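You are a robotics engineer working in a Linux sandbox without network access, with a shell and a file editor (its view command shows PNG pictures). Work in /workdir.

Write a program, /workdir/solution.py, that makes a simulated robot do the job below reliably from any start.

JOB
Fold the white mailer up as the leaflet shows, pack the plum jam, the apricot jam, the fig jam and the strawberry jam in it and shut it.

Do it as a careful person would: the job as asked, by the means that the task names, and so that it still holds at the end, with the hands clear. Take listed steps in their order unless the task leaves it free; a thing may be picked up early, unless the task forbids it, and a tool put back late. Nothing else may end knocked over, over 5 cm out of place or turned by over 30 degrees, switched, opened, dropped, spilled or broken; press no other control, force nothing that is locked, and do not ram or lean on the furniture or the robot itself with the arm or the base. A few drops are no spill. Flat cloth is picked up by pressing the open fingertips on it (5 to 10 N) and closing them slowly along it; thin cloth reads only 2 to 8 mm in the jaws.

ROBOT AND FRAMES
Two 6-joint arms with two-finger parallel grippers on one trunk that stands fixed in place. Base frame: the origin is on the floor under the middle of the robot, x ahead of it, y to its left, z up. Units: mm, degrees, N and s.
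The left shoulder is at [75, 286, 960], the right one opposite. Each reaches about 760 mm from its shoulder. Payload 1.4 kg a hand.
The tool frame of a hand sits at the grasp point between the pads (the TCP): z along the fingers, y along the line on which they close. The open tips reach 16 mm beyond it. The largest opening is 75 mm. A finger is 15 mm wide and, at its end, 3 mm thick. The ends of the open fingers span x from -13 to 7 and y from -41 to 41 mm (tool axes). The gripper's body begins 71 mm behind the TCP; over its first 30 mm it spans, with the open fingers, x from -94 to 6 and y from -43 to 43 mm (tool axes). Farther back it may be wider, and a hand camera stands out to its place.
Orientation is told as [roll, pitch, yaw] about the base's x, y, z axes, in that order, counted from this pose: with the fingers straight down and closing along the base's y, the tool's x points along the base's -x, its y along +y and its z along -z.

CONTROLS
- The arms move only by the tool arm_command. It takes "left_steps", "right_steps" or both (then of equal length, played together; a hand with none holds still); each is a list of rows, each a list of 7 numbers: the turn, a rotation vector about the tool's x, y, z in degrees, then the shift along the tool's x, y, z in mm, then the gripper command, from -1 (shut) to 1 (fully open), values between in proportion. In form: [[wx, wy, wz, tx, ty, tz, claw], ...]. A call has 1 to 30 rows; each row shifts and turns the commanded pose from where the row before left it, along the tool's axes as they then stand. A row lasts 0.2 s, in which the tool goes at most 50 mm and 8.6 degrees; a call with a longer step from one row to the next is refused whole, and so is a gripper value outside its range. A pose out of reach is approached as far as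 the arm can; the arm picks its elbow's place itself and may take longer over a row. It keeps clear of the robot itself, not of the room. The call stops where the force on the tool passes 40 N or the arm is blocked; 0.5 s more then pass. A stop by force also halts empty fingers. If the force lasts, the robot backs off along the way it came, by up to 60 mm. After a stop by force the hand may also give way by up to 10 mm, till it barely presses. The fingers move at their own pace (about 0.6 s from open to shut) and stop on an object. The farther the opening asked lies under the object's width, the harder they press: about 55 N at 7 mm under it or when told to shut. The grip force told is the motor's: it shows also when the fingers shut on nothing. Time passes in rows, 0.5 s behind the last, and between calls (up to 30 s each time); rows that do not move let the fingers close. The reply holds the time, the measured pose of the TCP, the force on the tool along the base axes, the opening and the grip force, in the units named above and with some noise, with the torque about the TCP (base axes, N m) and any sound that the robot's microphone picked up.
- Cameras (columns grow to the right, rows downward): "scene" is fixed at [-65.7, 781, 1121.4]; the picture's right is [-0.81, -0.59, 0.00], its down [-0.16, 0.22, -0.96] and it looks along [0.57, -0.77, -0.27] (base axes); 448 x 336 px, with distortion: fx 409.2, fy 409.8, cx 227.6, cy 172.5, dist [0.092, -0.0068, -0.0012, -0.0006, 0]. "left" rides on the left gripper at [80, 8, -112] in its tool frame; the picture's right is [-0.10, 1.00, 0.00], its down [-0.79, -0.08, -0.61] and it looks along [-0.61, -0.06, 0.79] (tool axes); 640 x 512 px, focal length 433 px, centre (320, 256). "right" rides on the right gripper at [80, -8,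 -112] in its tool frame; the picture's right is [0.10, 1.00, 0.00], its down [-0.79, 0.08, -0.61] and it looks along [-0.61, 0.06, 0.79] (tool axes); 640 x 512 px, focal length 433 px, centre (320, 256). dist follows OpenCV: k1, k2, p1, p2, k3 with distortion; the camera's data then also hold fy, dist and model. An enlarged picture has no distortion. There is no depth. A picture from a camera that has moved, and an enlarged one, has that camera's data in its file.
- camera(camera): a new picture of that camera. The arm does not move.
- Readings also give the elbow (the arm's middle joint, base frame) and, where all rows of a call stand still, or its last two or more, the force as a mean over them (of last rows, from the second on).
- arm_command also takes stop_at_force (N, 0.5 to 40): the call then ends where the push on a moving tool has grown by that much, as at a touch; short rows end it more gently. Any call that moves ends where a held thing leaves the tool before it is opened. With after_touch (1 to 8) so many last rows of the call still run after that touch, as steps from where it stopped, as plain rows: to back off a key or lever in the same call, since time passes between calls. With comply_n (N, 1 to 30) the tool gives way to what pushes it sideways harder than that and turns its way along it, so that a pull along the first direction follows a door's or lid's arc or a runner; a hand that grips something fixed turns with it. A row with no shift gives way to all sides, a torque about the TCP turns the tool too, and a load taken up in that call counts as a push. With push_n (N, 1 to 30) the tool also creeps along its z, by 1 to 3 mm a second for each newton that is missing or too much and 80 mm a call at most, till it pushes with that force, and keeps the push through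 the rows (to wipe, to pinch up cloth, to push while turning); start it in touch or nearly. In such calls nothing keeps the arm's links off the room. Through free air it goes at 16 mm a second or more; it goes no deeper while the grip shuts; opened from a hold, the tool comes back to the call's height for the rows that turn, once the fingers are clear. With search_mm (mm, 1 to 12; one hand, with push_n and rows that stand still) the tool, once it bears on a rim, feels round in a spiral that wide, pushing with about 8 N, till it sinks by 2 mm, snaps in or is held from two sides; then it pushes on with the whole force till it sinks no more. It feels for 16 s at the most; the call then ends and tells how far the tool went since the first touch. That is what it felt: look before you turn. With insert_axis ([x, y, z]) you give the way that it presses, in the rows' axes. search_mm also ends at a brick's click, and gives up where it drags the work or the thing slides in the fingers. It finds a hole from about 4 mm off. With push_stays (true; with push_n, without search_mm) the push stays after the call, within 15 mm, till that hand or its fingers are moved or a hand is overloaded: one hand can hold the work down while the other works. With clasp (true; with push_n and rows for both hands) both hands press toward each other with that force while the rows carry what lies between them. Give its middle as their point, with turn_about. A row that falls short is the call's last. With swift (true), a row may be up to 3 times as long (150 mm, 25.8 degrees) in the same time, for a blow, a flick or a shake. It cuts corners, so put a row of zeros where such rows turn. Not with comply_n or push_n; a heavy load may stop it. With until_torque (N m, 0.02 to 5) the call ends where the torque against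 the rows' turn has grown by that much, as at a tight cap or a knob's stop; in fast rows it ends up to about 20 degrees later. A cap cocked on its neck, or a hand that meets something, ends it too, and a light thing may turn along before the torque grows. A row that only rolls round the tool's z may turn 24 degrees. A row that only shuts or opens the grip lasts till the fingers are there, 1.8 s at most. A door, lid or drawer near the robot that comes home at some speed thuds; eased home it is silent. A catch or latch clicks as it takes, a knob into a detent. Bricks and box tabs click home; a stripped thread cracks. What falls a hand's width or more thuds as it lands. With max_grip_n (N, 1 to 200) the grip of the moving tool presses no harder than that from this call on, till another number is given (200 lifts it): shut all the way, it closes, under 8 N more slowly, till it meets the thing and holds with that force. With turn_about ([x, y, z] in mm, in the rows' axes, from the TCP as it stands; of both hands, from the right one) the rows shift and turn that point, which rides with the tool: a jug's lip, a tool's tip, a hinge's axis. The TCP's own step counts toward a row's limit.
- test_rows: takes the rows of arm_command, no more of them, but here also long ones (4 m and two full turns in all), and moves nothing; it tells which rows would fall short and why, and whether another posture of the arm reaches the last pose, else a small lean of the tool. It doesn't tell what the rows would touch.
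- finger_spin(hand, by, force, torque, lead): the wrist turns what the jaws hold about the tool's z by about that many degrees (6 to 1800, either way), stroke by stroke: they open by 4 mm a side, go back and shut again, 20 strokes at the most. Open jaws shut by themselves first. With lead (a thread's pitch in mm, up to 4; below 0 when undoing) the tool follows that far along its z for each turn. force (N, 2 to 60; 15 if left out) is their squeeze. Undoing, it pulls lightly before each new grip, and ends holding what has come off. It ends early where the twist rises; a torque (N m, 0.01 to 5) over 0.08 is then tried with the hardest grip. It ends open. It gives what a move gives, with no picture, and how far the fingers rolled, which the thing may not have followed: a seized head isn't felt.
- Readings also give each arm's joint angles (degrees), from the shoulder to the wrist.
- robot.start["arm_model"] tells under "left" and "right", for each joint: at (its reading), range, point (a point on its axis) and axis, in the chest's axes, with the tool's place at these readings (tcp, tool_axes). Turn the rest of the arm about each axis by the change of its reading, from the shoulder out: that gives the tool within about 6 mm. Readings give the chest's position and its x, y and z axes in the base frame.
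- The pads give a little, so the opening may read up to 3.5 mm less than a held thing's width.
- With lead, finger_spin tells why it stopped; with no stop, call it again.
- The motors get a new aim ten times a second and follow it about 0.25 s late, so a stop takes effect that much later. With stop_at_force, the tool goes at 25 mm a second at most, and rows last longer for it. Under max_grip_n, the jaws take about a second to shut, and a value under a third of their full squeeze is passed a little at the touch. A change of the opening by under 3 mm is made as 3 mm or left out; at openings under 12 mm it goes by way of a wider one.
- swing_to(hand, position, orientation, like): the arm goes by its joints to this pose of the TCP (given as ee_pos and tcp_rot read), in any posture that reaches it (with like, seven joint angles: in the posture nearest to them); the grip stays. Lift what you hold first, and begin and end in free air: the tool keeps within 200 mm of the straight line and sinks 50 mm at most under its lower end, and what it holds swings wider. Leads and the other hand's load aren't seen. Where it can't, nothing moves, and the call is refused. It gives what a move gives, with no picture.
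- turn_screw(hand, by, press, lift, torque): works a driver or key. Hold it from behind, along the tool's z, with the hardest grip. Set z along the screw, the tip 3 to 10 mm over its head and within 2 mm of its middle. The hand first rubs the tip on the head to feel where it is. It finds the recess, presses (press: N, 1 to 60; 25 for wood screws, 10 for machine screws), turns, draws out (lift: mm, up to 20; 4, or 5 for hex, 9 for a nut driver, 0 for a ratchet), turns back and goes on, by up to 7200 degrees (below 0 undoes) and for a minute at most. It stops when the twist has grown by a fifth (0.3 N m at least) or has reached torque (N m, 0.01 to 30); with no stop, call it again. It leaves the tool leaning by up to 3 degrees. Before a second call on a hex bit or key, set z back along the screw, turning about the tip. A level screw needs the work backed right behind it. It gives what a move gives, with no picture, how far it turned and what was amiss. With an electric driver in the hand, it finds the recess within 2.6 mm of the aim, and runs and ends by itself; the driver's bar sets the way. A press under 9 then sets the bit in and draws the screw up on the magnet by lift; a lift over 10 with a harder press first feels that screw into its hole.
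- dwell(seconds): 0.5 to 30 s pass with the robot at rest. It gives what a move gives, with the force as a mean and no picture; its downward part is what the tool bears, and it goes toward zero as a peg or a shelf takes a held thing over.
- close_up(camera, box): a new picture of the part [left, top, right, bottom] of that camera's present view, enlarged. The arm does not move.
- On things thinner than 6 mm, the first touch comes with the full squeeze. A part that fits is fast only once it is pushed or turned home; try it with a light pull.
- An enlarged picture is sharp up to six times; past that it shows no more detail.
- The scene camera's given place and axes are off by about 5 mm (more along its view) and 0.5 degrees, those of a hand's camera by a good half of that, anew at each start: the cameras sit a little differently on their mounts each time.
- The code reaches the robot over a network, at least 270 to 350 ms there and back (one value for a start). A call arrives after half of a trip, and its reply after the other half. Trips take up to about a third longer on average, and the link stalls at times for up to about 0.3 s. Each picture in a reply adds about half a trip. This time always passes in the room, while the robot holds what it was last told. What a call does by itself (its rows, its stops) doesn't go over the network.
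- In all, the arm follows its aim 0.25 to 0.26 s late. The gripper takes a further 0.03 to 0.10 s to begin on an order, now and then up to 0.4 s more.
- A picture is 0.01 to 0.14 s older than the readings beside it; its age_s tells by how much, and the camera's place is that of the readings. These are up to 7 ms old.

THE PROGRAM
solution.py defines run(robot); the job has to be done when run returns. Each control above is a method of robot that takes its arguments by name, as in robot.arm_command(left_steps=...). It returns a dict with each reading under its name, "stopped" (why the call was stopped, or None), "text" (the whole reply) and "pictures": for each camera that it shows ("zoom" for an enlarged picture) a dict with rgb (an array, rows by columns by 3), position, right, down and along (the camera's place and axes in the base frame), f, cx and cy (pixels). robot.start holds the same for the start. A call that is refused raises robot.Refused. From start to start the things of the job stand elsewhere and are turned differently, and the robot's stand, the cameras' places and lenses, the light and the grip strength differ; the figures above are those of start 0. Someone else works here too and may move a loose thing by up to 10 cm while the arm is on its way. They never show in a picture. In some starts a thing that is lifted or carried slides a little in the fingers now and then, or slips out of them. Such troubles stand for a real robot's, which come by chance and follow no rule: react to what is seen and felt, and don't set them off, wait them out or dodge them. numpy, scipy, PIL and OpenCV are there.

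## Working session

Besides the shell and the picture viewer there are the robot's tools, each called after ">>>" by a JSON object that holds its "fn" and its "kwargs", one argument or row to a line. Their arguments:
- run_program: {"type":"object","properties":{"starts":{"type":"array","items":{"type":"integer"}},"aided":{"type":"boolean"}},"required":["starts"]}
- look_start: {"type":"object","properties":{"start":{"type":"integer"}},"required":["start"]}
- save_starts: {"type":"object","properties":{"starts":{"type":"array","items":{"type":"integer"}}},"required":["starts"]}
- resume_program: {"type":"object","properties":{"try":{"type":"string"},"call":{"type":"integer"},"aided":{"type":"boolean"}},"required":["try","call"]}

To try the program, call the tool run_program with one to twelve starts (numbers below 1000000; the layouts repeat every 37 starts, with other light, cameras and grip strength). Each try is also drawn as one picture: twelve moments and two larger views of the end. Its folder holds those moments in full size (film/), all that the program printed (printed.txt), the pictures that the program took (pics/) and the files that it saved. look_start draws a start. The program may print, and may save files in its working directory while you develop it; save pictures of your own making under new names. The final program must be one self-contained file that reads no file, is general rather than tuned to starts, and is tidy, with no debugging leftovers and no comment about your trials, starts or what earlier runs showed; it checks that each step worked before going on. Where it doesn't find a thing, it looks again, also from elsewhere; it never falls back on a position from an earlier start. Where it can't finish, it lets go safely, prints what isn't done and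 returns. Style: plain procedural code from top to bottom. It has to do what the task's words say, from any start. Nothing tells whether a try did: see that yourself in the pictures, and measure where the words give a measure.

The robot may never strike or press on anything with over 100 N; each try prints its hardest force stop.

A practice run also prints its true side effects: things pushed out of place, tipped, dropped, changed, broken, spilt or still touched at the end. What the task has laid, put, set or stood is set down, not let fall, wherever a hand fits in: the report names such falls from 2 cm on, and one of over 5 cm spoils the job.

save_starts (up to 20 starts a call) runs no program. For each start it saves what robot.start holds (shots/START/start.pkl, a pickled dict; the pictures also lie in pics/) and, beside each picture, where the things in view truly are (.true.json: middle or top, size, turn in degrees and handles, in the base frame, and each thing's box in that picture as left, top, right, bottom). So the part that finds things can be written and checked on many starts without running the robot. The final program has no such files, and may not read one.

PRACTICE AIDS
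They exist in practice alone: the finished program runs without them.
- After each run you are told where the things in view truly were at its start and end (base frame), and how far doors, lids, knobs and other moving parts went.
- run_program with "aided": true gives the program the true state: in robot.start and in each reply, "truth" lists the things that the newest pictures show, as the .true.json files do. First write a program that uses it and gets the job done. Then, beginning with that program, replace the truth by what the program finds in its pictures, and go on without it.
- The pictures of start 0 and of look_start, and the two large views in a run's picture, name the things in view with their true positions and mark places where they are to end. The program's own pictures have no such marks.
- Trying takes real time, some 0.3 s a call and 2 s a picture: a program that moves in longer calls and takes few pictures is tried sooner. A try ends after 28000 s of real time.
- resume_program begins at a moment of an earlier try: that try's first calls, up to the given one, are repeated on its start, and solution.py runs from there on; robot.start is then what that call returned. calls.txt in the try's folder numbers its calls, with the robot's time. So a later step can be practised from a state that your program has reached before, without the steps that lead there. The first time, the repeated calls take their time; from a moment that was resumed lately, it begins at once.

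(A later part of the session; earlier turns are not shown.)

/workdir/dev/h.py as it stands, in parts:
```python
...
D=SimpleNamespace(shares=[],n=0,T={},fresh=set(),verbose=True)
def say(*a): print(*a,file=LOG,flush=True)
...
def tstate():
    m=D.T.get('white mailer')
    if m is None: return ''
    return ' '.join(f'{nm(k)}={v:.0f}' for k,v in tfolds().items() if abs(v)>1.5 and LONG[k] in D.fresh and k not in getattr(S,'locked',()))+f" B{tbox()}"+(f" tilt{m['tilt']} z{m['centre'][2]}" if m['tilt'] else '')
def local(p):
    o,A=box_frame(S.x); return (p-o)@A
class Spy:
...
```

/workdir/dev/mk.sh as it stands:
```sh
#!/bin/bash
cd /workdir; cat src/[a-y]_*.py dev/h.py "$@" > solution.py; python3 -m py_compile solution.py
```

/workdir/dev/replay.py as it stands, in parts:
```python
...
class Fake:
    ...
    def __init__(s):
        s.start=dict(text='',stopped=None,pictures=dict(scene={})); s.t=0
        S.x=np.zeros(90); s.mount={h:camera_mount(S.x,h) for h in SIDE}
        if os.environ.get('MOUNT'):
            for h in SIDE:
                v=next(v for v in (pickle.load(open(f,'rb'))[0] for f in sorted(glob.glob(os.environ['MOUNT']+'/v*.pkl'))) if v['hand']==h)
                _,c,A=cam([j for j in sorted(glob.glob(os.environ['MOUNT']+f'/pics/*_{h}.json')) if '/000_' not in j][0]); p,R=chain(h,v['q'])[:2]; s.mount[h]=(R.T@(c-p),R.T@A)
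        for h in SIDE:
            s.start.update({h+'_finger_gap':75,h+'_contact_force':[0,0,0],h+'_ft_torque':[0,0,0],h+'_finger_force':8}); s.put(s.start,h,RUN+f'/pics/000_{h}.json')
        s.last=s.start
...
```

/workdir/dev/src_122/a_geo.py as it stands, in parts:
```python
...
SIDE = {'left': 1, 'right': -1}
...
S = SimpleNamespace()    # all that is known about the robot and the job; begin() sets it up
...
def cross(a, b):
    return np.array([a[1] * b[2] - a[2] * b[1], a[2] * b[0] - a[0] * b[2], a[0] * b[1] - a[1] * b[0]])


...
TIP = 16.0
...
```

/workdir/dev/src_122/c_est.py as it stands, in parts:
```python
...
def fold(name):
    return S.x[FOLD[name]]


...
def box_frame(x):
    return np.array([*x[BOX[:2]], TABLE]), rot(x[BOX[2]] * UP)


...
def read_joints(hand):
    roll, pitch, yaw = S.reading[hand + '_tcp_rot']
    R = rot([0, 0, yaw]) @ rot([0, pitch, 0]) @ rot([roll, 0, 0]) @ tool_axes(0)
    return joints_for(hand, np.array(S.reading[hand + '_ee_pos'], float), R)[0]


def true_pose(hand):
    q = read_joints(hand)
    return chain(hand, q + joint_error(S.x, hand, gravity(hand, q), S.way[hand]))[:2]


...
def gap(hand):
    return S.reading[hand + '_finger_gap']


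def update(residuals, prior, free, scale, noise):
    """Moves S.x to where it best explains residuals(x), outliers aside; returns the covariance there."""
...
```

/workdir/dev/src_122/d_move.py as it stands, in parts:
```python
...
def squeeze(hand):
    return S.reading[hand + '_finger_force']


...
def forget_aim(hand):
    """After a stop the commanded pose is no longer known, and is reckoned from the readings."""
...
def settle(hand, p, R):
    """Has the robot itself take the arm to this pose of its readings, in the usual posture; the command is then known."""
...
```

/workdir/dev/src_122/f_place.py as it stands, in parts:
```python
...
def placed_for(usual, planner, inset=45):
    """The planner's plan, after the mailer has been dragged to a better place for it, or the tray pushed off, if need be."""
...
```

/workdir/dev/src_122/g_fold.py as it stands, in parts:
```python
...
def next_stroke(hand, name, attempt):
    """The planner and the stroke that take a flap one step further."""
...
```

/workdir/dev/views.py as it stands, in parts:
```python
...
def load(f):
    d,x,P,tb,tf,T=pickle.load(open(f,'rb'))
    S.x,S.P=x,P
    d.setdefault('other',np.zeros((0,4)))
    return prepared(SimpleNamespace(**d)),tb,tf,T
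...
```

```bash
cd /workdir && cut -c1-170 runs/123_start293/log.txt; cat > dev/lifts.py <<'EOF'
import sys,re,glob,collections
rows=[]
for b in sys.argv[2:]:
  for d in sorted(glob.glob(f'/workdir/runs/{b}_start*')):
    try: L=open(d+'/log.txt').read().split('\n== ')
    except: continue
    for blk in L:
        h=blk.split('\n')[0]
        m=re.search(r'lift_flap (\w) (-?\d+) (\[.*?\]) (\w+) (\d+)',h)
        if not m: continue
        nm=m[4]
        st=[l for l in blk.split('\n') if l.startswith('  . ')]
        P=[]
        for l in st:
            mm=re.search(r'[lr] \[\s*(\S+)\s+(\S+)\s+(\S+)\] F \[\s*(\S+)\s+(\S+)\s+(\S+)\] g (\S+) (\d+)',l)
            a=re.search(r' '+nm+r'=(-?\d+)',l); B=re.search(r'B\[\s*(\S+)\s+(\S+)\s+(\S+)\]',l)
            P.append(([float(x) for x in mm.groups()],int(a[1]) if a else 0,[float(x) for x in B.groups()] if B else None))
        if not P: continue
        ok=P[-1][1]>=13 or max(p[1] for p in P)>45
        rows.append((d.split('/')[-1],nm,int(m[5]),m[3],ok,P))
c=collections.Counter((r[1],r[2],r[4]) for r in rows)
for nm in sorted({r[1] for r in rows}):
    print(nm,' '.join(f'a{a}:{c[nm,a,True]}/{c[nm,a,True]+c[nm,a,False]}' for a in range(12) if c[nm,a,True]+c[nm,a,False]))
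for r in rows:
    if r[1]==sys.argv[1]:
        P=[p for p in r[5] if p[0][2]<40]
        k=next((i for i,p in enumerate(P) if p[0][5]>11 and p[0][2]<0.5 and p[0][6]<72),None)
        if k is None or k+1>=len(P): continue
        a,b=P[k],P[k+1]
        print(r[0][:3],r[0][9:],r[2],r[3],'OK ' if r[4] else '-- ','sweeps',k-1,'press u',a[0][0],'z',a[0][2],'Fz',a[0][5],'g',a[0][6],'| hook u',b[0][0],'z',b[0][2],'Fz',b[0][5],'g',b[0][6],'sq',b[0][7],'ang',b[1])
EOF
python3 dev/lifts.py front 109 111 120
```

```text
arm [ 0.4  0.6 -0.6 -3.5 -0.8  0.4 -0.   0.1  0.3  0.3  0.  -0.1 -0.2 -0.   0.  -0.  -0.  -0.  -0.  -0.2 -0.1  0.  -0.1  0.  -1.7 -0.1  3.4  0.3 -0.6  0.2]
== 195 t534 lift_flap l 14 [1, 0] front 0 [351. 178.  61.]
  . 196  l [-93. -30.  68.] F [-1. -2. -0.] g 75.1 0 iR=30 B[336. 179.  62.]
  fit 197 l [0.78]  moved [ 6.  3. -1.] off [13. -6. -1.]
  . 198  l [-92. -30.   1.] F [1. 1. 7.] g 74.8 0 iR=30 B[336. 179.  62.]
  . 199  l [-84. -30.  -0.] F [-3. -2.  4.] g 69.4 0 iR=30 B[337. 180.  62.]
  . 200  l [-87. -30.  -2.] F [ 0. -2. 16.] g 69.0 0 iR=30 B[337. 180.  62.]
  . 201  l [-85. -30.   6.] F [-2. -1. 12.] g 67.0 6 front=14 iR=30 B[337. 181.  62.]
  . 202  l [-54. -35.   1.] F [-2.  2.  5.] g 0.0 44 iR=30 B[339. 180.  62.]
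  . 204  l [-94. -28.  74.] F [ 1.  2. -0.] g 75.1 0 iR=30 B[339. 182.  62.]
  fit 205 l [0.94]  moved [-4. -0.  0.] off [11. -5. -1.] front=6~2/0WRONG
== 205 t561 lift_flap l 14 [1, 0] front 1 [350. 177.  61.]
  . 206  l [-93. -30.  70.] F [ 0.  3. -0.] g 75.1 0 iR=30 B[339. 182.  62.]
  fit 207 l [0.93]  moved [ 0.  1. -0.] off [12. -6. -1.] front=6~1/0WRONG
  . 208  l [-93. -28.   1.] F [0. 1. 6.] g 74.8 0 iR=30 B[339. 182.  62.]
  . 209  l [-84. -29.  -0.] F [-2. -1.  5.] g 66.6 1 iR=30 B[340. 184.  63.]
  . 210  l [-88. -28.  -2.] F [ 3.  1. 19.] g 66.3 0 iR=30 B[340. 184.  63.]
  . 211  l [-87. -29.   5.] F [-3. -1. 14.] g 59.2 8 front=13 iR=30 B[340. 184.  63.]
  . 212  l [-73. -29.  23.] F [ 2. -3. 19.] g 58.5 12 front=56 iR=30 B[340. 184.  63.]
  . 213  l [-100.  -29.   73.] F [-0.  2. -0.] g 75.1 0 front=25 iR=30 B[340. 185.  63.]
  fit 214 l [0.93]  moved [-2.  1. -1.] off [10. -7. -1.] front=29~1/25
== 214 t585 fold_flap l 14 [1, 0] front [350. 178.  62.]
  . 215  l [-81. -28.  75.] F [-1. -1.  0.] g 75.1 0 front=25 iR=30 B[340. 185.  63.]
  fit 216 l [0.99]  moved [ 1.  0. -0.] off [10. -8. -1.]
  . 219  l [-60. -31.  21.] F [-3. -5. 16.] g 51.0 9 front=82 iR=30 B[343. 190.  63.]
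  . 220  l [-43. -29.   1.] F [-3. -1. 14.] g 6.8 0 front=136 feR=-4 feL=-4 iR=30 B[342. 190.  63.]
  . 221  l [-81. -29.  89.] F [ 0.  1. -1.] g 74.8 0 front=73 iR=30 B[342. 190.  63.]
  fit 222 l [0.97]  moved [-6.  1. -1.] off [10. -8. -1.] front=74~1/73
== end 222 608.4 front=73 iR=30 B[342. 190.  63.]
front a0:2/36 a1:31/34 a2:0/3 a3:1/3 a4:0/2 a5:0/2 a6:1/2 a7:0/1 a8:1/1
iL a0:36/36
iR a0:34/36 a1:2/2
tuck a0:19/36 a1:13/15 a2:2/2
wL a0:25/32 a1:11/11
wR a0:31/36 a1:5/5
109 241 0 [1, 0] --  sweeps 1 press u -88.0 z -0.0 Fz 12.0 g 68.7 | hook u -86.0 z 8.0 Fz 10.0 g 66.6 sq 6.0 ang 14
109 241 1 [1, 0] OK  sweeps 1 press u -89.0 z -1.0 Fz 19.0 g 68.3 | hook u -89.0 z 7.0 Fz 10.0 g 57.8 sq 6.0 ang 13
109 246 0 [1, 0] --  sweeps 1 press u -87.0 z -1.0 Fz 19.0 g 68.3 | hook u -86.0 z 7.0 Fz 14.0 g 66.7 sq 6.0 ang 14
109 246 1 [1, 0] OK  sweeps 2 press u -86.0 z -1.0 Fz 23.0 g 68.0 | hook u -86.0 z 6.0 Fz 11.0 g 59.1 sq 11.0 ang 13
109 247 0 [1, 0] --  sweeps 2 press u -84.0 z -2.0 Fz 14.0 g 68.2 | hook u -81.0 z 6.0 Fz 14.0 g 66.4 sq 7.0 ang 14
109 247 1 [1, 0] OK  sweeps 1 press u -88.0 z -2.0 Fz 23.0 g 68.2 | hook u -87.0 z 5.0 Fz 13.0 g 59.6 sq 12.0 ang 13
109 248 0 [1, 5] --  sweeps 2 press u -83.0 z -3.0 Fz 13.0 g 66.3 | hook u -81.0 z 5.0 Fz 10.0 g 64.4 sq 7.0 ang 14
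109 248 1 [1, 5] OK  sweeps 1 press u -84.0 z -3.0 Fz 14.0 g 66.0 | hook u -82.0 z 4.0 Fz 12.0 g 59.4 sq 8.0 ang 13
109 249 0 [1, 0] --  sweeps 1 press u -87.0 z -3.0 Fz 15.0 g 68.8 | hook u -85.0 z 5.0 Fz 11.0 g 67.0 sq 6.0 ang 14
109 249 1 [1, 0] OK  sweeps 1 press u -87.0 z -3.0 Fz 19.0 g 68.6 | hook u -86.0 z 5.0 Fz 11.0 g 58.8 sq 10.0 ang 13
109 250 0 [1, 0] --  sweeps 2 press u -82.0 z -2.0 Fz 14.0 g 68.6 | hook u -80.0 z 6.0 Fz 12.0 g 66.8 sq 6.0 ang 14
109 250 1 [1, 0] OK  sweeps 1 press u -89.0 z -2.0 Fz 16.0 g 66.3 | hook u -87.0 z 5.0 Fz 13.0 g 59.3 sq 10.0 ang 13
109 251 0 [1, 0] --  sweeps 1 press u -88.0 z -2.0 Fz 16.0 g 68.6 | hook u -85.0 z 6.0 Fz 12.0 g 66.6 sq 6.0 ang 14
109 251 1 [1, 0] OK  sweeps 1 press u -88.0 z -3.0 Fz 19.0 g 65.9 | hook u -87.0 z 5.0 Fz 12.0 g 59.4 sq 10.0 ang 13
109 252 0 [1, 0] --  sweeps 1 press u -88.0 z -2.0 Fz 16.0 g 68.2 | hook u -84.0 z 5.0 Fz 7.0 g 52.8 sq 0.0 ang 0
109 252 1 [1, 0] OK  sweeps 2 press u -85.0 z -2.0 Fz 23.0 g 68.4 | hook u -87.0 z 6.0 Fz 13.0 g 58.1 sq 8.0 ang 14
109 253 0 [1, 0] --  sweeps 2 press u -82.0 z -2.0 Fz 17.0 g 68.5 | hook u -81.0 z 6.0 Fz 9.0 g 66.5 sq 6.0 ang 14
109 253 1 [1, 0] OK  sweeps 1 press u -88.0 z -2.0 Fz 19.0 g 68.2 | hook u -87.0 z 6.0 Fz 11.0 g 60.8 sq 5.0 ang 13
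109 254 0 [1, 0] --  sweeps 2 press u -83.0 z -2.0 Fz 14.0 g 68.8 | hook u -80.0 z 6.0 Fz 13.0 g 66.9 sq 6.0 ang 14
109 254 1 [1, 0] OK  sweeps 2 press u -83.0 z -2.0 Fz 20.0 g 68.4 | hook u -84.0 z 5.0 Fz 11.0 g 58.1 sq 9.0 ang 18
109 255 0 [1, 0] --  sweeps 2 press u -83.0 z -1.0 Fz 18.0 g 68.4 | hook u -81.0 z 7.0 Fz 15.0 g 66.6 sq 6.0 ang 14
109 255 1 [1, 0] OK  sweeps 2 press u -83.0 z -1.0 Fz 21.0 g 68.2 | hook u -83.0 z 6.0 Fz 12.0 g 59.3 sq 11.0 ang 12
109 256 0 [1, 0] --  sweeps 1 press u -88.0 z -2.0 Fz 16.0 g 68.4 | hook u -83.0 z 5.0 Fz 5.0 g 50.9 sq 0.0 ang 0
109 256 1 [1, 0] OK  sweeps 1 press u -89.0 z -2.0 Fz 22.0 g 67.9 | hook u -88.0 z 5.0 Fz 12.0 g 60.2 sq 8.0 ang 13
111 257 0 [1, 0] --  sweeps 2 press u -87.0 z -2.0 Fz 18.0 g 68.6 | hook u -86.0 z 6.0 Fz 14.0 g 63.8 sq 6.0 ang 14
111 257 1 [1, 0] OK  sweeps 2 press u -85.0 z -1.0 Fz 23.0 g 68.2 | hook u -87.0 z 6.0 Fz 14.0 g 57.6 sq 11.0 ang 13
111 259 0 [1, 0] --  sweeps 2 press u -83.0 z -3.0 Fz 16.0 g 68.5 | hook u -80.0 z 5.0 Fz 7.0 g 56.0 sq 0.0 ang 0
111 259 1 [1, 0] OK  sweeps 1 press u -89.0 z -2.0 Fz 17.0 g 68.2 | hook u -89.0 z 5.0 Fz 6.0 g 60.2 sq 6.0 ang 13
111 267 0 [1, 0] --  sweeps 1 press u -88.0 z -3.0 Fz 16.0 g 68.6 | hook u -85.0 z 6.0 Fz 15.0 g 66.8 sq 6.0 ang 14
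111 267 1 [1, 0] OK  sweeps 1 press u -87.0 z -2.0 Fz 19.0 g 68.6 | hook u -88.0 z 5.0 Fz 11.0 g 58.6 sq 7.0 ang 13
111 269 0 [1, 0] --  sweeps 2 press u -86.0 z -2.0 Fz 17.0 g 68.5 | hook u -83.0 z 6.0 Fz 14.0 g 66.8 sq 6.0 ang 14
111 269 1 [1, 0] OK  sweeps 2 press u -85.0 z -1.0 Fz 20.0 g 68.2 | hook u -86.0 z 6.0 Fz 13.0 g 59.2 sq 12.0 ang 13
111 270 0 [1, 0] --  sweeps 2 press u -84.0 z -1.0 Fz 16.0 g 68.5 | hook u -80.0 z 5.0 Fz 8.0 g 49.4 sq 0.0 ang 0
111 270 1 [1, 0] OK  sweeps 2 press u -83.0 z -1.0 Fz 19.0 g 68.2 | hook u -84.0 z 6.0 Fz 12.0 g 58.6 sq 12.0 ang 13
111 271 0 [1, 0] --  sweeps 2 press u -84.0 z -1.0 Fz 14.0 g 68.9 | hook u -81.0 z 7.0 Fz 14.0 g 66.8 sq 6.0 ang 14
111 271 1 [1, 0] OK  sweeps 1 press u -88.0 z -1.0 Fz 20.0 g 66.3 | hook u -88.0 z 6.0 Fz 12.0 g 58.8 sq 8.0 ang 13
111 272 0 [1, 0] OK  sweeps 2 press u -87.0 z -1.0 Fz 20.0 g 66.0 | hook u -85.0 z 7.0 Fz 16.0 g 64.0 sq 6.0 ang 14
111 273 0 [1, 0] --  sweeps 1 press u -86.0 z -2.0 Fz 16.0 g 68.3 | hook u -84.0 z 6.0 Fz 13.0 g 66.5 sq 6.0 ang 14
111 273 1 [1, 0] OK  sweeps 1 press u -87.0 z -2.0 Fz 16.0 g 66.3 | hook u -86.0 z 5.0 Fz 13.0 g 58.5 sq 9.0 ang 12
111 274 0 [1, 0] OK  sweeps 2 press u -91.0 z -1.0 Fz 22.0 g 68.5 | hook u -90.0 z 7.0 Fz 14.0 g 59.6 sq 12.0 ang 13
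111 275 0 [1, 0] --  sweeps 2 press u -82.0 z -1.0 Fz 16.0 g 68.2 | hook u -78.0 z 5.0 Fz 8.0 g 52.5 sq 0.0 ang 0
111 275 1 [1, 0] --  sweeps 2 press u -83.0 z -1.0 Fz 24.0 g 68.3 | hook u -86.0 z 6.0 Fz 12.0 g 57.0 sq 7.0 ang 13
111 275 2 [1, 0] --  sweeps 1 press u -89.0 z -2.0 Fz 23.0 g 65.9 | hook u -84.0 z 4.0 Fz 12.0 g 49.9 sq 0.0 ang 0
111 275 3 [1, 0] --  sweeps 2 press u -82.0 z -2.0 Fz 24.0 g 68.2 | hook u -86.0 z 5.0 Fz 14.0 g 54.1 sq 13.0 ang 12
111 275 4 [1, 0] --  sweeps 2 press u -80.0 z -2.0 Fz 15.0 g 68.5 | hook u -77.0 z 6.0 Fz 5.0 g 54.1 sq 0.0 ang 0
111 275 5 [1, 0] --  sweeps 1 press u -84.0 z -2.0 Fz 20.0 g 68.6 | hook u -81.0 z 6.0 Fz 12.0 g 66.6 sq 6.0 ang 14
111 275 6 [1, 0] --  sweeps 1 press u -88.0 z -2.0 Fz 22.0 g 68.5 | hook u -85.0 z 4.0 Fz 6.0 g 41.9 sq 0.0 ang 0
111 275 7 [1, 0] --  sweeps 1 press u -90.0 z -3.0 Fz 24.0 g 68.3 | hook u -84.0 z 4.0 Fz 12.0 g 49.1 sq 0.0 ang 0
111 275 8 [1, 0] OK  sweeps 1 press u -88.0 z -2.0 Fz 27.0 g 68.2 | hook u -90.0 z 5.0 Fz 12.0 g 57.4 sq 10.0 ang 13
111 276 0 [1, 0] --  sweeps 2 press u -85.0 z -2.0 Fz 14.0 g 68.7 | hook u -83.0 z 6.0 Fz 8.0 g 66.8 sq 7.0 ang 15
111 276 1 [1, 0] OK  sweeps 2 press u -82.0 z -2.0 Fz 20.0 g 67.5 | hook u -82.0 z 5.0 Fz 10.0 g 60.2 sq 8.0 ang 13
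111 277 0 [1, 0] --  sweeps 1 press u -85.0 z -1.0 Fz 17.0 g 68.1 | hook u -83.0 z 7.0 Fz 15.0 g 66.7 sq 7.0 ang 15
111 277 1 [1, 0] --  sweeps 1 press u -88.0 z -1.0 Fz 19.0 g 68.4 | hook u -85.0 z 5.0 Fz 6.0 g 50.2 sq 0.0 ang 0
111 277 2 [1, 0] --  sweeps 1 press u -87.0 z -2.0 Fz 22.0 g 68.4 | hook u -84.0 z 6.0 Fz 17.0 g 66.7 sq 7.0 ang 14
111 277 3 [1, 0] OK  sweeps 1 press u -86.0 z -2.0 Fz 24.0 g 65.8 | hook u -86.0 z 6.0 Fz 11.0 g 58.3 sq 8.0 ang 18
120 278 0 [1, 0] --  sweeps 2 press u -83.0 z -1.0 Fz 16.0 g 68.4 | hook u -81.0 z 7.0 Fz 12.0 g 66.4 sq 6.0 ang 14
120 278 1 [1, 0] OK  sweeps 1 press u -88.0 z -1.0 Fz 21.0 g 66.0 | hook u -86.0 z 6.0 Fz 12.0 g 60.8 sq 6.0 ang 13
120 279 0 [1, 0] --  sweeps 1 press u -88.0 z -2.0 Fz 16.0 g 68.8 | hook u -85.0 z 6.0 Fz 5.0 g 53.0 sq 0.0 ang 0
120 279 1 [1, 0] OK  sweeps 1 press u -88.0 z -2.0 Fz 18.0 g 68.5 | hook u -87.0 z 5.0 Fz 8.0 g 58.5 sq 11.0 ang 13
120 280 0 [1, 0] --  sweeps 2 press u -83.0 z -3.0 Fz 16.0 g 68.7 | hook u -80.0 z 5.0 Fz 14.0 g 66.5 sq 6.0 ang 14
120 280 1 [1, 0] --  sweeps 2 press u -83.0 z -2.0 Fz 20.0 g 68.2 | hook u -84.0 z 5.0 Fz 16.0 g 57.5 sq 6.0 ang 13
120 280 2 [1, 0] --  sweeps 2 press u -85.0 z -4.0 Fz 20.0 g 68.3 | hook u -83.0 z 4.0 Fz 16.0 g 64.3 sq 7.0 ang 14
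120 280 3 [1, 0] --  sweeps 2 press u -82.0 z -3.0 Fz 25.0 g 68.3 | hook u -85.0 z 4.0 Fz 17.0 g 54.6 sq 13.0 ang 12
120 280 4 [1, 0] --  sweeps 2 press u -82.0 z -3.0 Fz 15.0 g 68.7 | hook u -80.0 z 6.0 Fz 13.0 g 67.2 sq 9.0 ang 15
120 280 5 [1, 0] --  sweeps 2 press u -84.0 z -3.0 Fz 21.0 g 68.3 | hook u -82.0 z 4.0 Fz 9.0 g 52.5 sq 0.0 ang 5
120 280 6 [1, 0] OK  sweeps 2 press u -84.0 z -3.0 Fz 21.0 g 68.3 | hook u -85.0 z 4.0 Fz 14.0 g 59.7 sq 6.0 ang 18
120 281 0 [1, 0] --  sweeps 1 press u -87.0 z -3.0 Fz 16.0 g 68.6 | hook u -86.0 z 5.0 Fz 13.0 g 67.0 sq 7.0 ang 15
120 281 1 [1, 0] OK  sweeps 1 press u -88.0 z -2.0 Fz 19.0 g 68.3 | hook u -88.0 z 4.0 Fz 12.0 g 59.7 sq 11.0 ang 13
120 282 0 [1, 0] --  sweeps 1 press u -86.0 z -2.0 Fz 13.0 g 68.4 | hook u -84.0 z 6.0 Fz 9.0 g 63.6 sq 5.0 ang 14
120 282 1 [1, 0] OK  sweeps 1 press u -89.0 z -2.0 Fz 18.0 g 68.0 | hook u -89.0 z 5.0 Fz 10.0 g 59.6 sq 19.0 ang 12
120 283 0 [1, 0] --  sweeps 2 press u -86.0 z -1.0 Fz 18.0 g 68.5 | hook u -83.0 z 7.0 Fz 15.0 g 66.6 sq 7.0 ang 14
120 283 1 [1, 0] OK  sweeps 2 press u -88.0 z -1.0 Fz 23.0 g 65.9 | hook u -87.0 z 6.0 Fz 14.0 g 59.8 sq 19.0 ang 13
120 284 0 [1, 0] --  sweeps 1 press u -87.0 z -1.0 Fz 16.0 g 68.7 | hook u -84.0 z 6.0 Fz 15.0 g 66.6 sq 5.0 ang 14
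120 284 1 [1, 0] OK  sweeps 1 press u -88.0 z -2.0 Fz 23.0 g 66.0 | hook u -87.0 z 5.0 Fz 12.0 g 59.1 sq 8.0 ang 13
120 285 0 [1, 5] --  sweeps 1 press u -85.0 z -3.0 Fz 15.0 g 68.8 | hook u -82.0 z 4.0 Fz 8.0 g 49.7 sq 0.0 ang 0
120 285 1 [1, 5] OK  sweeps 1 press u -87.0 z -3.0 Fz 14.0 g 68.2 | hook u -86.0 z 5.0 Fz 11.0 g 61.5 sq 6.0 ang 13
120 286 0 [1, 5] --  sweeps 2 press u -80.0 z -2.0 Fz 16.0 g 68.6 | hook u -78.0 z 6.0 Fz 5.0 g 50.0 sq 0.0 ang 0
120 286 1 [1, 0] OK  sweeps 1 press u -86.0 z -3.0 Fz 19.0 g 68.6 | hook u -86.0 z 5.0 Fz 12.0 g 58.8 sq 7.0 ang 13
120 287 0 [1, 0] --  sweeps 1 press u -86.0 z -3.0 Fz 14.0 g 68.6 | hook u -86.0 z 6.0 Fz 12.0 g 67.1 sq 6.0 ang 15
120 287 1 [1, 0] OK  sweeps 1 press u -88.0 z -3.0 Fz 18.0 g 68.6 | hook u -87.0 z 5.0 Fz 12.0 g 61.2 sq 7.0 ang 13
120 288 1 [1, 0] OK  sweeps 1 press u -87.0 z -1.0 Fz 20.0 g 68.7 | hook u -87.0 z 6.0 Fz 9.0 g 59.0 sq 11.0 ang 12
120 289 0 [1, 0] --  sweeps 2 press u -85.0 z -2.0 Fz 16.0 g 68.8 | hook u -82.0 z 5.0 Fz 8.0 g 46.8 sq 0.0 ang 0
120 289 1 [1, 0] OK  sweeps 2 press u -84.0 z -1.0 Fz 23.0 g 67.9 | hook u -84.0 z 6.0 Fz 14.0 g 59.5 sq 5.0 ang 13
```

```bash
cd /workdir && ls runs/123_start293/pics/ | grep json | tr '\n' ' '; python3 - <<'EOF'
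import json,glob,numpy as np
from scipy.spatial.transform import Rotation as Ro
np.set_printoptions(precision=1,suppress=True)
def cam(j):
    d=json.load(open(j)); A=np.column_stack([d['right'],d['down'],d['along']]); u,_,vt=np.linalg.svd(A); return np.array(d['position']),u@vt
along=np.array([-0.6095,-0.0597,0.7906]); right=np.array([-0.0975,0.9952,0]); M=np.column_stack([right,np.cross(along,right),along])
def tool(j):
    c,A=cam(j); R=A@M.T; return c-R@np.array([80,7.85,-111.45]),R
for run,n in (('122_start293',-36),('123_start293',0)):
    for j in sorted(glob.glob(f'runs/{run}/pics/*_left.json'))[n:][:12]:
        p,R=tool(j); print(j[5:8],j.split('/')[-1],p,'y-axis elev %.2f'%np.degrees(np.arcsin(R[2,1])),'x elev %.2f'%np.degrees(np.arcsin(R[2,0])),'az %.1f'%np.degrees(np.arctan2(R[1,1],R[0,1])))
EOF
```

```text
232_left.json 236_left.json 245_left.json 247_left.json 255_left.json 257_left.json 263_left.json 122 215_left.json [436.5 430.9 861.8] y-axis elev -8.31 x elev 3.42 az 62.3
122 223_left.json [439.3 431.1 865.2] y-axis elev -2.02 x elev 3.14 az 61.7
122 225_left.json [429.  409.3 861.9] y-axis elev -3.01 x elev 3.22 az 61.7
122 231_left.json [426.9 410.2 880.6] y-axis elev -2.09 x elev 3.37 az 62.5
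122 233_left.json [321.5  90.8 862. ] y-axis elev 7.14 x elev 3.40 az 59.9
122 240_left.json [322.6  92.3 868.7] y-axis elev 1.17 x elev 2.98 az 60.7
122 242_left.json [323.9  96.8 865.1] y-axis elev 7.35 x elev 3.15 az 60.6
122 248_left.json [325.7 103.1 866.9] y-axis elev 1.02 x elev 3.49 az 61.0
122 250_left.json [332.1 107.4 864.8] y-axis elev 7.49 x elev 3.19 az 61.9
122 259_left.json [326.4 105.8 867.6] y-axis elev 1.30 x elev 3.82 az 62.3
122 261_left.json [336.7 114.9 864.8] y-axis elev 7.13 x elev 3.50 az 62.4
122 267_left.json [340.  119.3 867.9] y-axis elev 0.99 x elev 3.55 az 62.9
123 232_left.json [427.  410.2 880.5] y-axis elev -2.09 x elev 3.35 az 62.5
123 236_left.json [320.2  94.1 858.5] y-axis elev 7.50 x elev 3.37 az 59.9
123 245_left.json [317.7  90.3 865.1] y-axis elev 1.39 x elev 3.41 az 60.8
123 247_left.json [320.6  92.7 861.2] y-axis elev 7.34 x elev 3.24 az 60.6
123 255_left.json [317.2  87.4 864.3] y-axis elev 1.47 x elev 2.99 az 60.5
123 257_left.json [327.1 106.8 866.7] y-axis elev 2.23 x elev 3.27 az 62.6
123 263_left.json [326.6 104.3 881.4] y-axis elev 1.33 x elev 3.97 az 61.6
```

```bash
cd /workdir && python3 - <<'EOF'
s=open('dev/replay.py').read()
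s=s.replace("            for h in SIDE:\n                v=next(","            for h in os.environ.get('HANDS','left right').split():\n                v=next(")
s=s.replace("if '/000_' not in j][0])","if '/000_' not in j][int(os.environ.get('SKIP',0))])")
open('dev/replay.py','w').write(s)
EOF
ls runs/123_start293/ ; MOUNT=/workdir/runs/123_start293 HANDS=left SKIP=1 python3 dev/replay.py runs/122_start293 2>&1 | tail -3;  grep -v "^  \. \|click" /tmp/replay/log.txt | cut -c1-170 | sed -n '/ tuck /,$p' | head -32; python3 -c "
import pickle,numpy as np
np.set_printoptions(precision=1,suppress=True,linewidth=200)
for f in ('/tmp/replay/cp_193.pkl','dev/cp/s293_193.pkl'): print(pickle.load(open(f,'rb'))[0]['x'][:30])"
```

```text
calls.txt
cp_195.pkl
cp_205.pkl
cp_214.pkl
film
film.png
log.txt
pics
printed.txt
solution.py
v197.pkl
v205.pkl
v207.pkl
v214.pkl
v216.pkl
v222.pkl
Stopped because a flap could not be raised. Not done: folding the mailer up, packing the jars, shutting the lid.
== 177 t0 lift_flap l 14 [-1, 0] tuck 0 [355. 187.  61.]
  pic 215_left.json off plan 4 
  fit 179 l [0.77]  moved [1. 4. 2.]
  pic 223_left.json off plan 6 
  fit 186 l [0.83]  moved [11. -2.  2.] tuck=27~1/nan?
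== 186 t0 fold_flap l 14 [-1, 0] tuck [356. 175.  62.]
  pic 225_left.json off plan 1 
  fit 188 l [0.83]  moved [1. 1. 1.]
  pic 231_left.json off plan 4 
  fit 193 l [0.88]  moved [-1.  0.  1.] tuck=73~1/nan?
== 193 t0 raise_front_wall 0 [352. 177.  61.]
== 193 t0 lift_flap l 14 [1, 0] front 0 [352. 177.  61.]
  pic 233_left.json off plan 4 
  fit 195 l [0.83]  moved [ 6.  1. -1.]
  pic 240_left.json off plan 8 
  fit 202 l [0.9]  moved [-12.  -0.   0.] front=6~2/nan?
== 202 t0 lift_flap l 14 [1, 0] front 1 [353. 182.  61.]
  pic 242_left.json off plan 6 
  fit 204 l [0.96]  moved [-0.  0. -0.]
  pic 248_left.json off plan 7 
  fit 211 l [0.91]  moved [-15.   3.  -0.] front=6~2/nan?
== 211 t0 lift_flap l 14 [1, 0] front 2 [359. 193.  62.]
  pic 250_left.json off plan 6 
  fit 213 l [0.96]  moved [-1. -0.  0.]
  pic 259_left.json off plan 18 
  fit 220 l [0.92]  moved [-9.  3.  0.] front=8~2/nan?
== 220 t0 lift_flap l 14 [1, 0] front 3 [364. 201.  63.]
  pic 261_left.json off plan 5 
  fit 222 l [0.96]  moved [-1.  0. -0.]
  pic 267_left.json off plan 9 
  fit 229 l [0.92]  moved [-9. -0.  0.] front=7~2/nan?
== 229 t0 lift_flap l 14 [1, 0] front 4 [367. 208.  64.]
[ 0.6  0.9 -0.8 -3.7 -0.8  0.5 -0.   0.1 -0.   0.2  0.  -0.2 -0.2 -0.   0.  -0.   0.  -0.  -0.  -0.3 -0.1  0.  -0.1  0.  -1.4 -0.1  2.5  0.3 -0.4  0.2]
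[ 0.4  0.6 -0.6 -3.5 -0.8  0.4 -0.   0.1  0.3  0.3  0.  -0.1 -0.2 -0.   0.  -0.  -0.  -0.  -0.  -0.2 -0.1  0.  -0.1  0.  -1.7 -0.1  3.4  0.3 -0.6  0.2]
```

```bash
cd /workdir && cp /tmp/replay/cp_193.pkl dev/cp/s293_193.pkl && cat > dev/j3.py <<'EOF'
def load_state(robot,f):
    a,b=pickle.load(open(f,'rb')); vars(S).update(a); vars(D).update(b); S.robot=Spy(robot); S.reading=robot.start
    for h in SIDE: S.joints[h]=read_joints(h); forget_aim(h)
def run(robot):
    load_state(robot,'/workdir/dev/cp/s293_193.pkl')
    try: job()
    except Exception: say('   !! ERROR',traceback.format_exc()[-600:])
    say('== end',D.n,S.reading.get('clock'),tstate())
def st(tag='',*hands):
    o=[]
    for h in hands:
        p,R=true_pose(h); A=box_frame(S.x)[1]; g=gap(h)
        o+=[h[0],*[local(p+R@[0,s*g/2,TIP])[::2].round(1) for s in (1,-1)],'rz',S.reading[h+'_ee_pos'][2],'F',(np.array(S.reading[h+'_contact_force'])@A).round(),'g',gap(h),round(squeeze(h))]
    say('  .',D.n,tag,*o,tstate())
def job():
    for h in SIDE: settle(h,*S.command[h])
    for k in range(3):
        if fold('front')>13: break
        planner, work = next_stroke('left', 'front', k)
        work(placed_for((360,185,62), planner))
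EOF
dev/mk.sh dev/j3.py
```

```text
(no output)
```

>>> {"fn": "resume_program", "kwargs": {
  "try": "122_start293",
  "call": 193,
  "aided": true
}}

```text
start 293: the program ran to its end; ended at 610 s after 31 calls; force stops 0; side effects: none; picture: runs/124_start293/film.png
truly, at the start (base frame, mm): white mailer middle [392.0, 271.0, 771.0], turned -66.0 degrees; plum jam middle [596.0, -119.0, 799.0], turned 125.0 degrees; white mailer inside top [395.0, 273.0, 773.0], turned -66.0 degrees; apricot jam middle [565.0, -46.0, 799.0], turned 101.0 degrees; fig jam middle [492.0, -77.0, 799.0], turned 125.0 degrees; strawberry jam middle [523.0, -150.0, 799.0], turned 101.0 degrees; white mailer front wall middle [310.0, 236.0, 771.0], turned to 0.0 degrees (shut 90.0, open 0.0); white mailer right front ear middle [355.0, 135.0, 771.0], turned to -0.0 degrees (shut 90.0, open 0.0); white mailer right outer wall middle [440.0, 161.0, 771.0], turned to -0.0 degrees (shut 90.0, open 0.0); white mailer right wall top middle [454.0, 129.0, 771.0], turned to -0.0 degrees (shut 90.0, open 0.0); white mailer left front ear middle [267.0, 337.0, 771.0], turned to -0.0 degrees (shut 90.0, open 0.0); white mailer right inner wall middle [467.0, 97.0, 771.0], turned to -0.0 degrees (shut 90.0, open 0.0); white mailer back wall middle [474.0, 306.0, 771.0], turned to -0.0 degrees (shut 90.0, open 0.0); white mailer left outer wall middle [344.0, 381.0, 771.0], turned to -0.0 degrees (shut 90.0, open 0.0); white mailer right back ear middle [516.0, 205.0, 771.0], turned to -0.0 degrees (shut 90.0, open 0.0); white mailer left wall top middle [330.0, 413.0, 771.0], turned to 0.0 degrees (shut 90.0, open 0.0)
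truly, at the end (base frame, mm): white mailer middle [344.0, 191.0, 772.0], turned -27.0 degrees; plum jam middle [598.0, -123.0, 799.0], turned 128.0 degrees; white mailer inside top [346.0, 194.0, 773.0], turned -27.0 degrees; apricot jam middle [564.0, -50.0, 799.0], turned 103.0 degrees; fig jam middle [492.0, -85.0, 799.0], turned 127.0 degrees; strawberry jam middle [526.0, -157.0, 799.0], turned 103.0 degrees; white mailer front wall middle [305.0, 114.0, 784.0], turned to 23.9 degrees (shut 90.0, open 0.0); white mailer right front ear middle [404.0, 65.0, 784.0], turned to 0.7 degrees (shut 90.0, open 0.0); white mailer left front ear middle [207.0, 164.0, 784.0], turned to 0.8 degrees (shut 90.0, open 0.0); white mailer right outer wall middle [451.0, 137.0, 772.0], turned to 0.1 degrees (shut 90.0, open 0.0); white mailer right wall top middle [482.0, 121.0, 772.0], turned to -0.2 degrees (shut 90.0, open 0.0); white mailer left outer wall middle [237.0, 244.0, 771.0], turned to -0.2 degrees (shut 90.0, open 0.0); white mailer right inner wall middle [509.0, 108.0, 787.0], turned to 29.7 degrees (shut 90.0, open 0.0); white mailer back wall middle [384.0, 270.0, 772.0], turned to -0.2 degrees (shut 90.0, open 0.0); white mailer left wall top middle [205.0, 260.0, 771.0], turned to -0.0 degrees (shut 90.0, open 0.0); white mailer right back ear middle [482.0, 219.0, 772.0], turned to 0.4 degrees (shut 90.0, open 0.0)
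truly, parts that move: white mailer front wall turns from 90 (shut) to 0 (open) degrees: 0 at the start, 0 to 54.5 on the way, 23.9 at the end; white mailer right front ear turns from 90 (shut) to 0 (open) degrees: -0 at the start, -0 to 0.8 on the way, 0.7 at the end; white mailer right outer wall turns from 90 (shut) to 0 (open) degrees: -0 at the start, -0 to 0.1 on the way, 0.1 at the end; white mailer right wall top turns from 90 (shut) to 0 (open) degrees: -0 at the start, -0.2 to -0 on the way, -0.2 at the end; white mailer left front ear turns from 90 (shut) to 0 (open) degrees: -0 at the start, -0 to 0.8 on the way, 0.8 at the end; white mailer right inner wall turns from 90 (shut) to 0 (open) degrees: -0 at the start, -0 to 30.1 on the way, 29.7 at the end; white mailer back wall turns from 90 (shut) to 0 (open) degrees: -0 at the start, -0.2 to -0 on the way, -0.2 at the end; white mailer left outer wall turns from 90 (shut) to 0 (open) degrees: -0 at the start, -0.5 to -0 on the way, -0.2 at the end
```

```bash
cd /workdir && cut -c1-170 runs/124_start293/log.txt
```

```text
== 195 t534 lift_flap l 14 [1, 0] front 0 [352. 177.  61.]
  . 196  l [-56.1  72.4] [-130.8   64.6] rz 859.5 F [-1. -2. -0.] g 75.1 0 iR=30 B[336. 179.  62.]
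  fit 197 l [0.78]  moved [ 7.  1. -1.] off [12. -7. -1.]
  . 198  l [-55.9   4.9] [-130.2   -3. ] rz 792.6 F [-0. -3.  9.] g 74.8 0 iR=30 B[336. 179.  62.]
  . 199  l [-48.3   2.4] [-117.5   -2.9] rz 791.5 F [-2. -2.  4.] g 69.4 1 iR=30 B[337. 181.  62.]
  . 200  l [-51.6  -1.5] [-120.5   -3.7] rz 789.0 F [ 1. -1. 15.] g 69.0 0 iR=30 B[337. 181.  62.]
  . 201  l [-50.9  -1.2] [-116.7   11.5] rz 795.7 F [-2. -2. 11.] g 67.0 6 front=14 iR=30 B[337. 181.  62.]
  . 202  l [-52.6   0.2] [-52.6   0.2] rz 787.6 F [-2.  1.  4.] g 0.0 40 iR=30 B[338. 180.  63.]
  . 204  l [-55.4  73.1] [-129.9   73. ] rz 865.1 F [-0. -2. -1.] g 74.5 0 iR=30 B[339. 183.  63.]
  fit 205 l [0.96]  moved [-5. -0.  0.] off [11. -7. -2.] front=6~2/0WRONG
== 205 t561 lift_flap l 14 [1, 0] front 1 [350. 176.  61.]
  . 206  l [-56.2  73.8] [-130.3   66.4] rz 861.9 F [1. 3. 0.] g 74.5 0 iR=30 B[339. 183.  63.]
  fit 207 l [0.94]  moved [ 1.  0. -0.] off [11. -8. -2.] front=7~1/0WRONG
  . 208  l [-56.3   4.5] [-130.4   -3.4] rz 792.3 F [1. 2. 7.] g 74.5 0 iR=30 B[339. 183.  63.]
  . 209  l [-48.1   2.3] [-116.9   -3. ] rz 791.5 F [-3. -1.  3.] g 69.0 1 iR=30 B[339. 184.  63.]
  . 210  l [-51.   -0.7] [-119.6   -4.3] rz 789.2 F [ 3. -1. 16.] g 68.7 0 iR=30 B[340. 185.  63.]
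  . 211  l [-57.6  -0.8] [-114.7    9.9] rz 795.2 F [-2. -1. 11.] g 58.1 6 front=13 iR=30 B[340. 186.  63.]
  . 212  l [-60.5  -0.5] [-60.5  -0.5] rz 786.8 F [-3.  3.  6.] g 0.0 23 iR=30 B[341. 184.  63.]
  . 214  l [-63.7  72.9] [-138.8   72.7] rz 864.8 F [-1. -2.  0.] g 75.1 0 iR=30 B[342. 186.  63.]
  fit 215 l [0.88]  moved [-5.  2. -0.] off [10. -7. -1.] front=6~2/0
== 215 t586 lift_flap l 14 [1, 0] front 2 [352. 179.  62.]
  . 216  l [-55.6  74. ] [-130.3   66.2] rz 862.2 F [ 0.  1. -1.] g 75.1 0 iR=30 B[342. 186.  63.]
  fit 217 l [0.95]  moved [-0. -0.  0.] off [10. -7. -1.] front=6~1/0WRONG
  . 218  l [-54.8   4.8] [-129.4   -3.3] rz 792.7 F [-1. -1.  2.] g 75.1 0 iR=30 B[342. 186.  63.]
  . 219  l [-47.4   2.5] [-116.1   -3.2] rz 791.7 F [-1. -1.  2.] g 69.0 0 iR=30 B[343. 189.  63.]
  . 220  l [-50.   -2.2] [-118.6   -4.6] rz 788.5 F [ 3. -2. 18.] g 68.7 0 iR=30 B[344. 190.  63.]
  . 221  l [-55.   -1.7] [-113.7    9.8] rz 794.8 F [-1. -0. 11.] g 59.8 7 front=13 iR=30 B[344. 191.  63.]
  . 222  l [-51.9  -2.1] [-88.3  44.6] rz 808.2 F [-1. -1. 18.] g 59.2 9 front=54 iR=30 B[344. 191.  63.]
  . 223  l [-61.2  74.6] [-135.7   74.7] rz 866.6 F [ 0.  1. -0.] g 74.5 0 front=24 iR=30 B[344. 191.  63.]
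  fit 224 l [0.92]  moved [-4.  1. -1.] off [ 9. -8. -1.] front=28~1/24
== end 224 609.6 front=24 iR=30 B[344. 191.  63.]
```

```bash
cd /workdir && grep -n "swing\|refus" runs/122_start293/calls.txt | tr '\n' ' '; python3 - <<'EOF'
import json,glob,numpy as np
np.set_printoptions(precision=1,suppress=True)
def cam(j):
    d=json.load(open(j)); A=np.column_stack([d['right'],d['down'],d['along']]); u,_,vt=np.linalg.svd(A); return np.array(d['position']),u@vt
along=np.array([-0.6095,-0.0597,0.7906]); right=np.array([-0.0975,0.9952,0]); M=np.column_stack([right,np.cross(along,right),along])
def tool(j):
    c,A=cam(j); R=A@M.T; return c-R@np.array([80,7.85,-111.45]),R
for run,n in (('122_start293',-33),('124_start293',0)):
    for j in sorted(glob.glob(f'runs/{run}/pics/*_left.json'))[n:][:9]:
        p,R=tool(j); print(j[5:8],j.split('/')[-1],p,'y-axis elev %.2f'%np.degrees(np.arcsin(R[2,1])),'x elev %.2f'%np.degrees(np.arcsin(R[2,0])),'az %.1f'%np.degrees(np.arctan2(R[1,1],R[0,1])))
EOF
cat src/a_geo.py | sed -n 1,150p
```

```text
2:2 2.3 s swing_to 4:4 5.4 s swing_to 78:78 213.4 s swing_to 122 231_left.json [426.9 410.2 880.6] y-axis elev -2.09 x elev 3.37 az 62.5
122 233_left.json [321.5  90.8 862. ] y-axis elev 7.14 x elev 3.40 az 59.9
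122 240_left.json [322.6  92.3 868.7] y-axis elev 1.17 x elev 2.98 az 60.7
122 242_left.json [323.9  96.8 865.1] y-axis elev 7.35 x elev 3.15 az 60.6
122 248_left.json [325.7 103.1 866.9] y-axis elev 1.02 x elev 3.49 az 61.0
122 250_left.json [332.1 107.4 864.8] y-axis elev 7.49 x elev 3.19 az 61.9
122 259_left.json [326.4 105.8 867.6] y-axis elev 1.30 x elev 3.82 az 62.3
122 261_left.json [336.7 114.9 864.8] y-axis elev 7.13 x elev 3.50 az 62.4
122 267_left.json [340.  119.3 867.9] y-axis elev 0.99 x elev 3.55 az 62.9
124 233_left.json [427.  410.2 880.5] y-axis elev -2.09 x elev 3.35 az 62.5
124 237_left.json [321.4  93.7 859.6] y-axis elev 7.35 x elev 3.36 az 59.8
124 246_left.json [316.9  91.6 865.4] y-axis elev 1.36 x elev 3.42 az 60.7
124 248_left.json [320.   93.4 862.1] y-axis elev 7.32 x elev 3.37 az 60.5
124 256_left.json [313.5  88.2 864.7] y-axis elev 1.46 x elev 3.60 az 60.6
124 258_left.json [322.7  96.7 862.4] y-axis elev 7.41 x elev 3.32 az 60.8
124 266_left.json [319.4  93.2 866.7] y-axis elev 1.24 x elev 3.28 az 61.0
"""Folds a roll-end mailer from its flat blank, packs four jars of jam in it and shuts it.

Units are mm, degrees and N. A pose is a pair (TCP position, tool axes).
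"""
import re
from functools import partial
from itertools import islice, product
from types import SimpleNamespace

import cv2
import numpy as np
from scipy.spatial.distance import cdist

TABLE = 770.0
SIDE = {'left': 1, 'right': -1}
OTHER = {'left': 'right', 'right': 'left'}
UP = np.array([0.0, 0.0, 1.0])
S = SimpleNamespace()    # all that is known about the robot and the job; begin() sets it up


class Upset(Exception):
    """A stroke went wrong and can be tried again."""


class Unfinished(Exception):
    """A step of the job could not be done."""


# ---------------------------------------------------------------- geometry

def sin(angle):
    return np.sin(np.radians(angle))


def cos(angle):
    return np.cos(np.radians(angle))


def rot(vector):
    return cv2.Rodrigues(np.radians(np.asarray(vector, float)))[0]


def cross(a, b):
    return np.array([a[1] * b[2] - a[2] * b[1], a[2] * b[0] - a[0] * b[2], a[0] * b[1] - a[1] * b[0]])


def rot_vector(R):
    return np.degrees(cv2.Rodrigues(R)[0][:, 0])


def heading(azimuth):
    return np.array([cos(azimuth), sin(azimuth), 0.0])


def wrapped(angle):
    return (angle + 180.0) % 360.0 - 180.0


def tool_axes(yaw, toward=0.0, lean=0.0):
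    """The tool points down, is turned by yaw, then leans till its fingers point toward an azimuth."""
    return rot(lean * heading(toward - 90)) @ rot(yaw * UP) @ np.diag([-1.0, 1.0, -1.0])


def roll_pitch_yaw(R):
    M = R @ tool_axes(0)
    return np.degrees([np.arctan2(M[2, 1], M[2, 2]), -np.arcsin(M[2, 0]), np.arctan2(M[1, 0], M[0, 0])])


# ---------------------------------------------------------------- the arms

JOINT_LOW = np.array([-148.0, -88, 2, -88, 2, -118])
JOINT_HIGH = np.array([173.0, 118, 175, 88, 178, 118])
JOINT_STIFFNESS = np.array([300.0, 330, 260, 14, 14, 8])    # N m / rad, motor and gears together
MOTOR_GIVE = np.array([0.12, 0.12, 0.15, 3.7, 4.3, 6.3])     # degrees / N m
FRICTION_LAG = np.array([0.08, 0.18, 0.25, 0.6, 0.4, 0.25])
SPARE = 5.0    # reach that is never used: a straight elbow may fold the wrong way
TIP = 16.0
FINGER_BALLS = np.array([(1, 2, 11, 5), (-4, 3, -3, 8), (-2, 5, -18, 8), (-18, 5, -18, 8), (-6, 9, -38, 12), (-30, 9, -38, 12),
                         (-8, 12, -55, 14), (-48, 12, -55, 14)], float)
BODY_BALLS = np.array([(x, y, -81, 15) for x in (-79, -56, -32, -9) for y in (-28, 0, 28)]
                      + [(x, y, -82, 11) for x in (-58, -27) for y in (-49, 49)] + [(-44, 0, z, 30) for z in (-115, -150, -185)]
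                      + [(15, 3, -133, 8), (45, 6, -126, 8), (80, 8, -112, 19)], float)
FINGERS = 2 * len(FINGER_BALLS)


def joints_for(hand, p, R):
    """The joint angles of a pose, and the reach that is to spare there."""
    s = SIDE[hand]
    z = R[:, 2]
    wrist = p - 166.3 * z - 44.0 * R[:, 0] - [60, 300 * s, 960]
    azimuth = np.arctan2(wrist[1], wrist[0])
    out = heading(np.degrees(azimuth))
    pitch = np.arctan2(-z[2], z @ out)
    swing = np.arcsin(np.clip(z @ cross(UP, out), -1, 1))
    back = -(out * np.sin(pitch) + UP * np.cos(pitch))
    roll = np.arctan2(cross(back, R[:, 0]) @ z, back @ R[:, 0])
    r, h = wrist @ out - 20 - 74 * np.cos(pitch), wrist[2] + 74 * np.sin(pitch)
    upper, fore = 264.0, 252.24
    d = np.clip(np.hypot(r, h), 30, upper + fore - 1e-6)
    shoulder = np.arctan2(r, h) - np.arccos((upper ** 2 + d ** 2 - fore ** 2) / (2 * upper * d))
    elbow = np.pi - np.arccos((upper ** 2 + fore ** 2 - d ** 2) / (2 * upper * fore)) + np.arctan2(60, 245)
    q = [-s * azimuth, shoulder, elbow, pitch - shoulder - elbow + np.pi / 2, np.pi / 2 + s * swing, -s * roll]
    return np.degrees(q), upper + fore - np.hypot(r, h)


def margin(hand, p, R):
    q, spare = joints_for(hand, p, R)
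    return min(np.min(q - JOINT_LOW), np.min(JOINT_HIGH - q), spare - SPARE)


def chain(hand, q):
    """The pose at these joint angles, with each joint's axis and a point on it."""
    s = SIDE[hand]
    offsets = ([60, 300 * s, 960], [20, 0, 0], [0, 0, 264], [245, 0, 60], [74, 0, 0], [0, 0, 0])
    own_axes = ([0, 0, -s], [0, 1, 0], [0, 1, 0], [0, 1, 0], [0, 0, s], [-s, 0, 0])
    p, A, points, axes = np.zeros(3), np.eye(3), [], []
    for offset, axis, angle in zip(offsets, np.array(own_axes, float), q - [0, 0, 90, 0, 90, 0]):
        p = p + A @ offset
        points.append(p)
        axes.append(A @ axis)
        A = A @ rot(axis * angle)
    R = A @ [[0, 0, 1], [0, 1, 0], [-1, 0, 0]]
    return p + R @ [44, 0, 166.3], R, np.array(points), np.array(axes)


def torques(points, axes, at, force):
    """The joint torques in N m that a force at a point gives."""
    return np.sum(axes * np.cross(at - points, force), axis=1) / 1000


def gravity(hand, q):
    p, R, points, axes = chain(hand, q)
    masses = ((1.0, points[2], 1), (0.8, points[3], 2), (0.4, points[4], 3), (0.7, p + R @ [-44, 0, -100], 5))
    return sum(torques(points, axes, at, -9.81 * m * UP) * (np.arange(6) <= last) for m, at, last in masses)


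def bulk(hand, p, R, opening):
    """Rows of (x, y, z, radius): balls that fill the fingers, then the gripper and its camera, then the forearm."""
    finger = FINGER_BALLS + [0, opening / 2, 0, 0]
    own = np.r_[finger, finger * [1, -1, 1, 1], BODY_BALLS * [1, SIDE[hand], 1, 1]]
    elbow, wrist, knuckle = chain(hand, joints_for(hand, p, R)[0])[2][2:5]
    arm = np.r_[np.linspace(knuckle, wrist, 3), np.linspace(wrist, elbow, 7)[1:]]
    return np.r_[np.c_[p + own[:, :3] @ R.T, own[:, 3]], np.c_[arm, np.full(len(arm), 35.0)]]


def outward(hand, point):
    """The azimuth from the arm's foot to a point."""
    return np.degrees(np.arctan2(point[1] - 300 * SIDE[hand], point[0] - 60))
```

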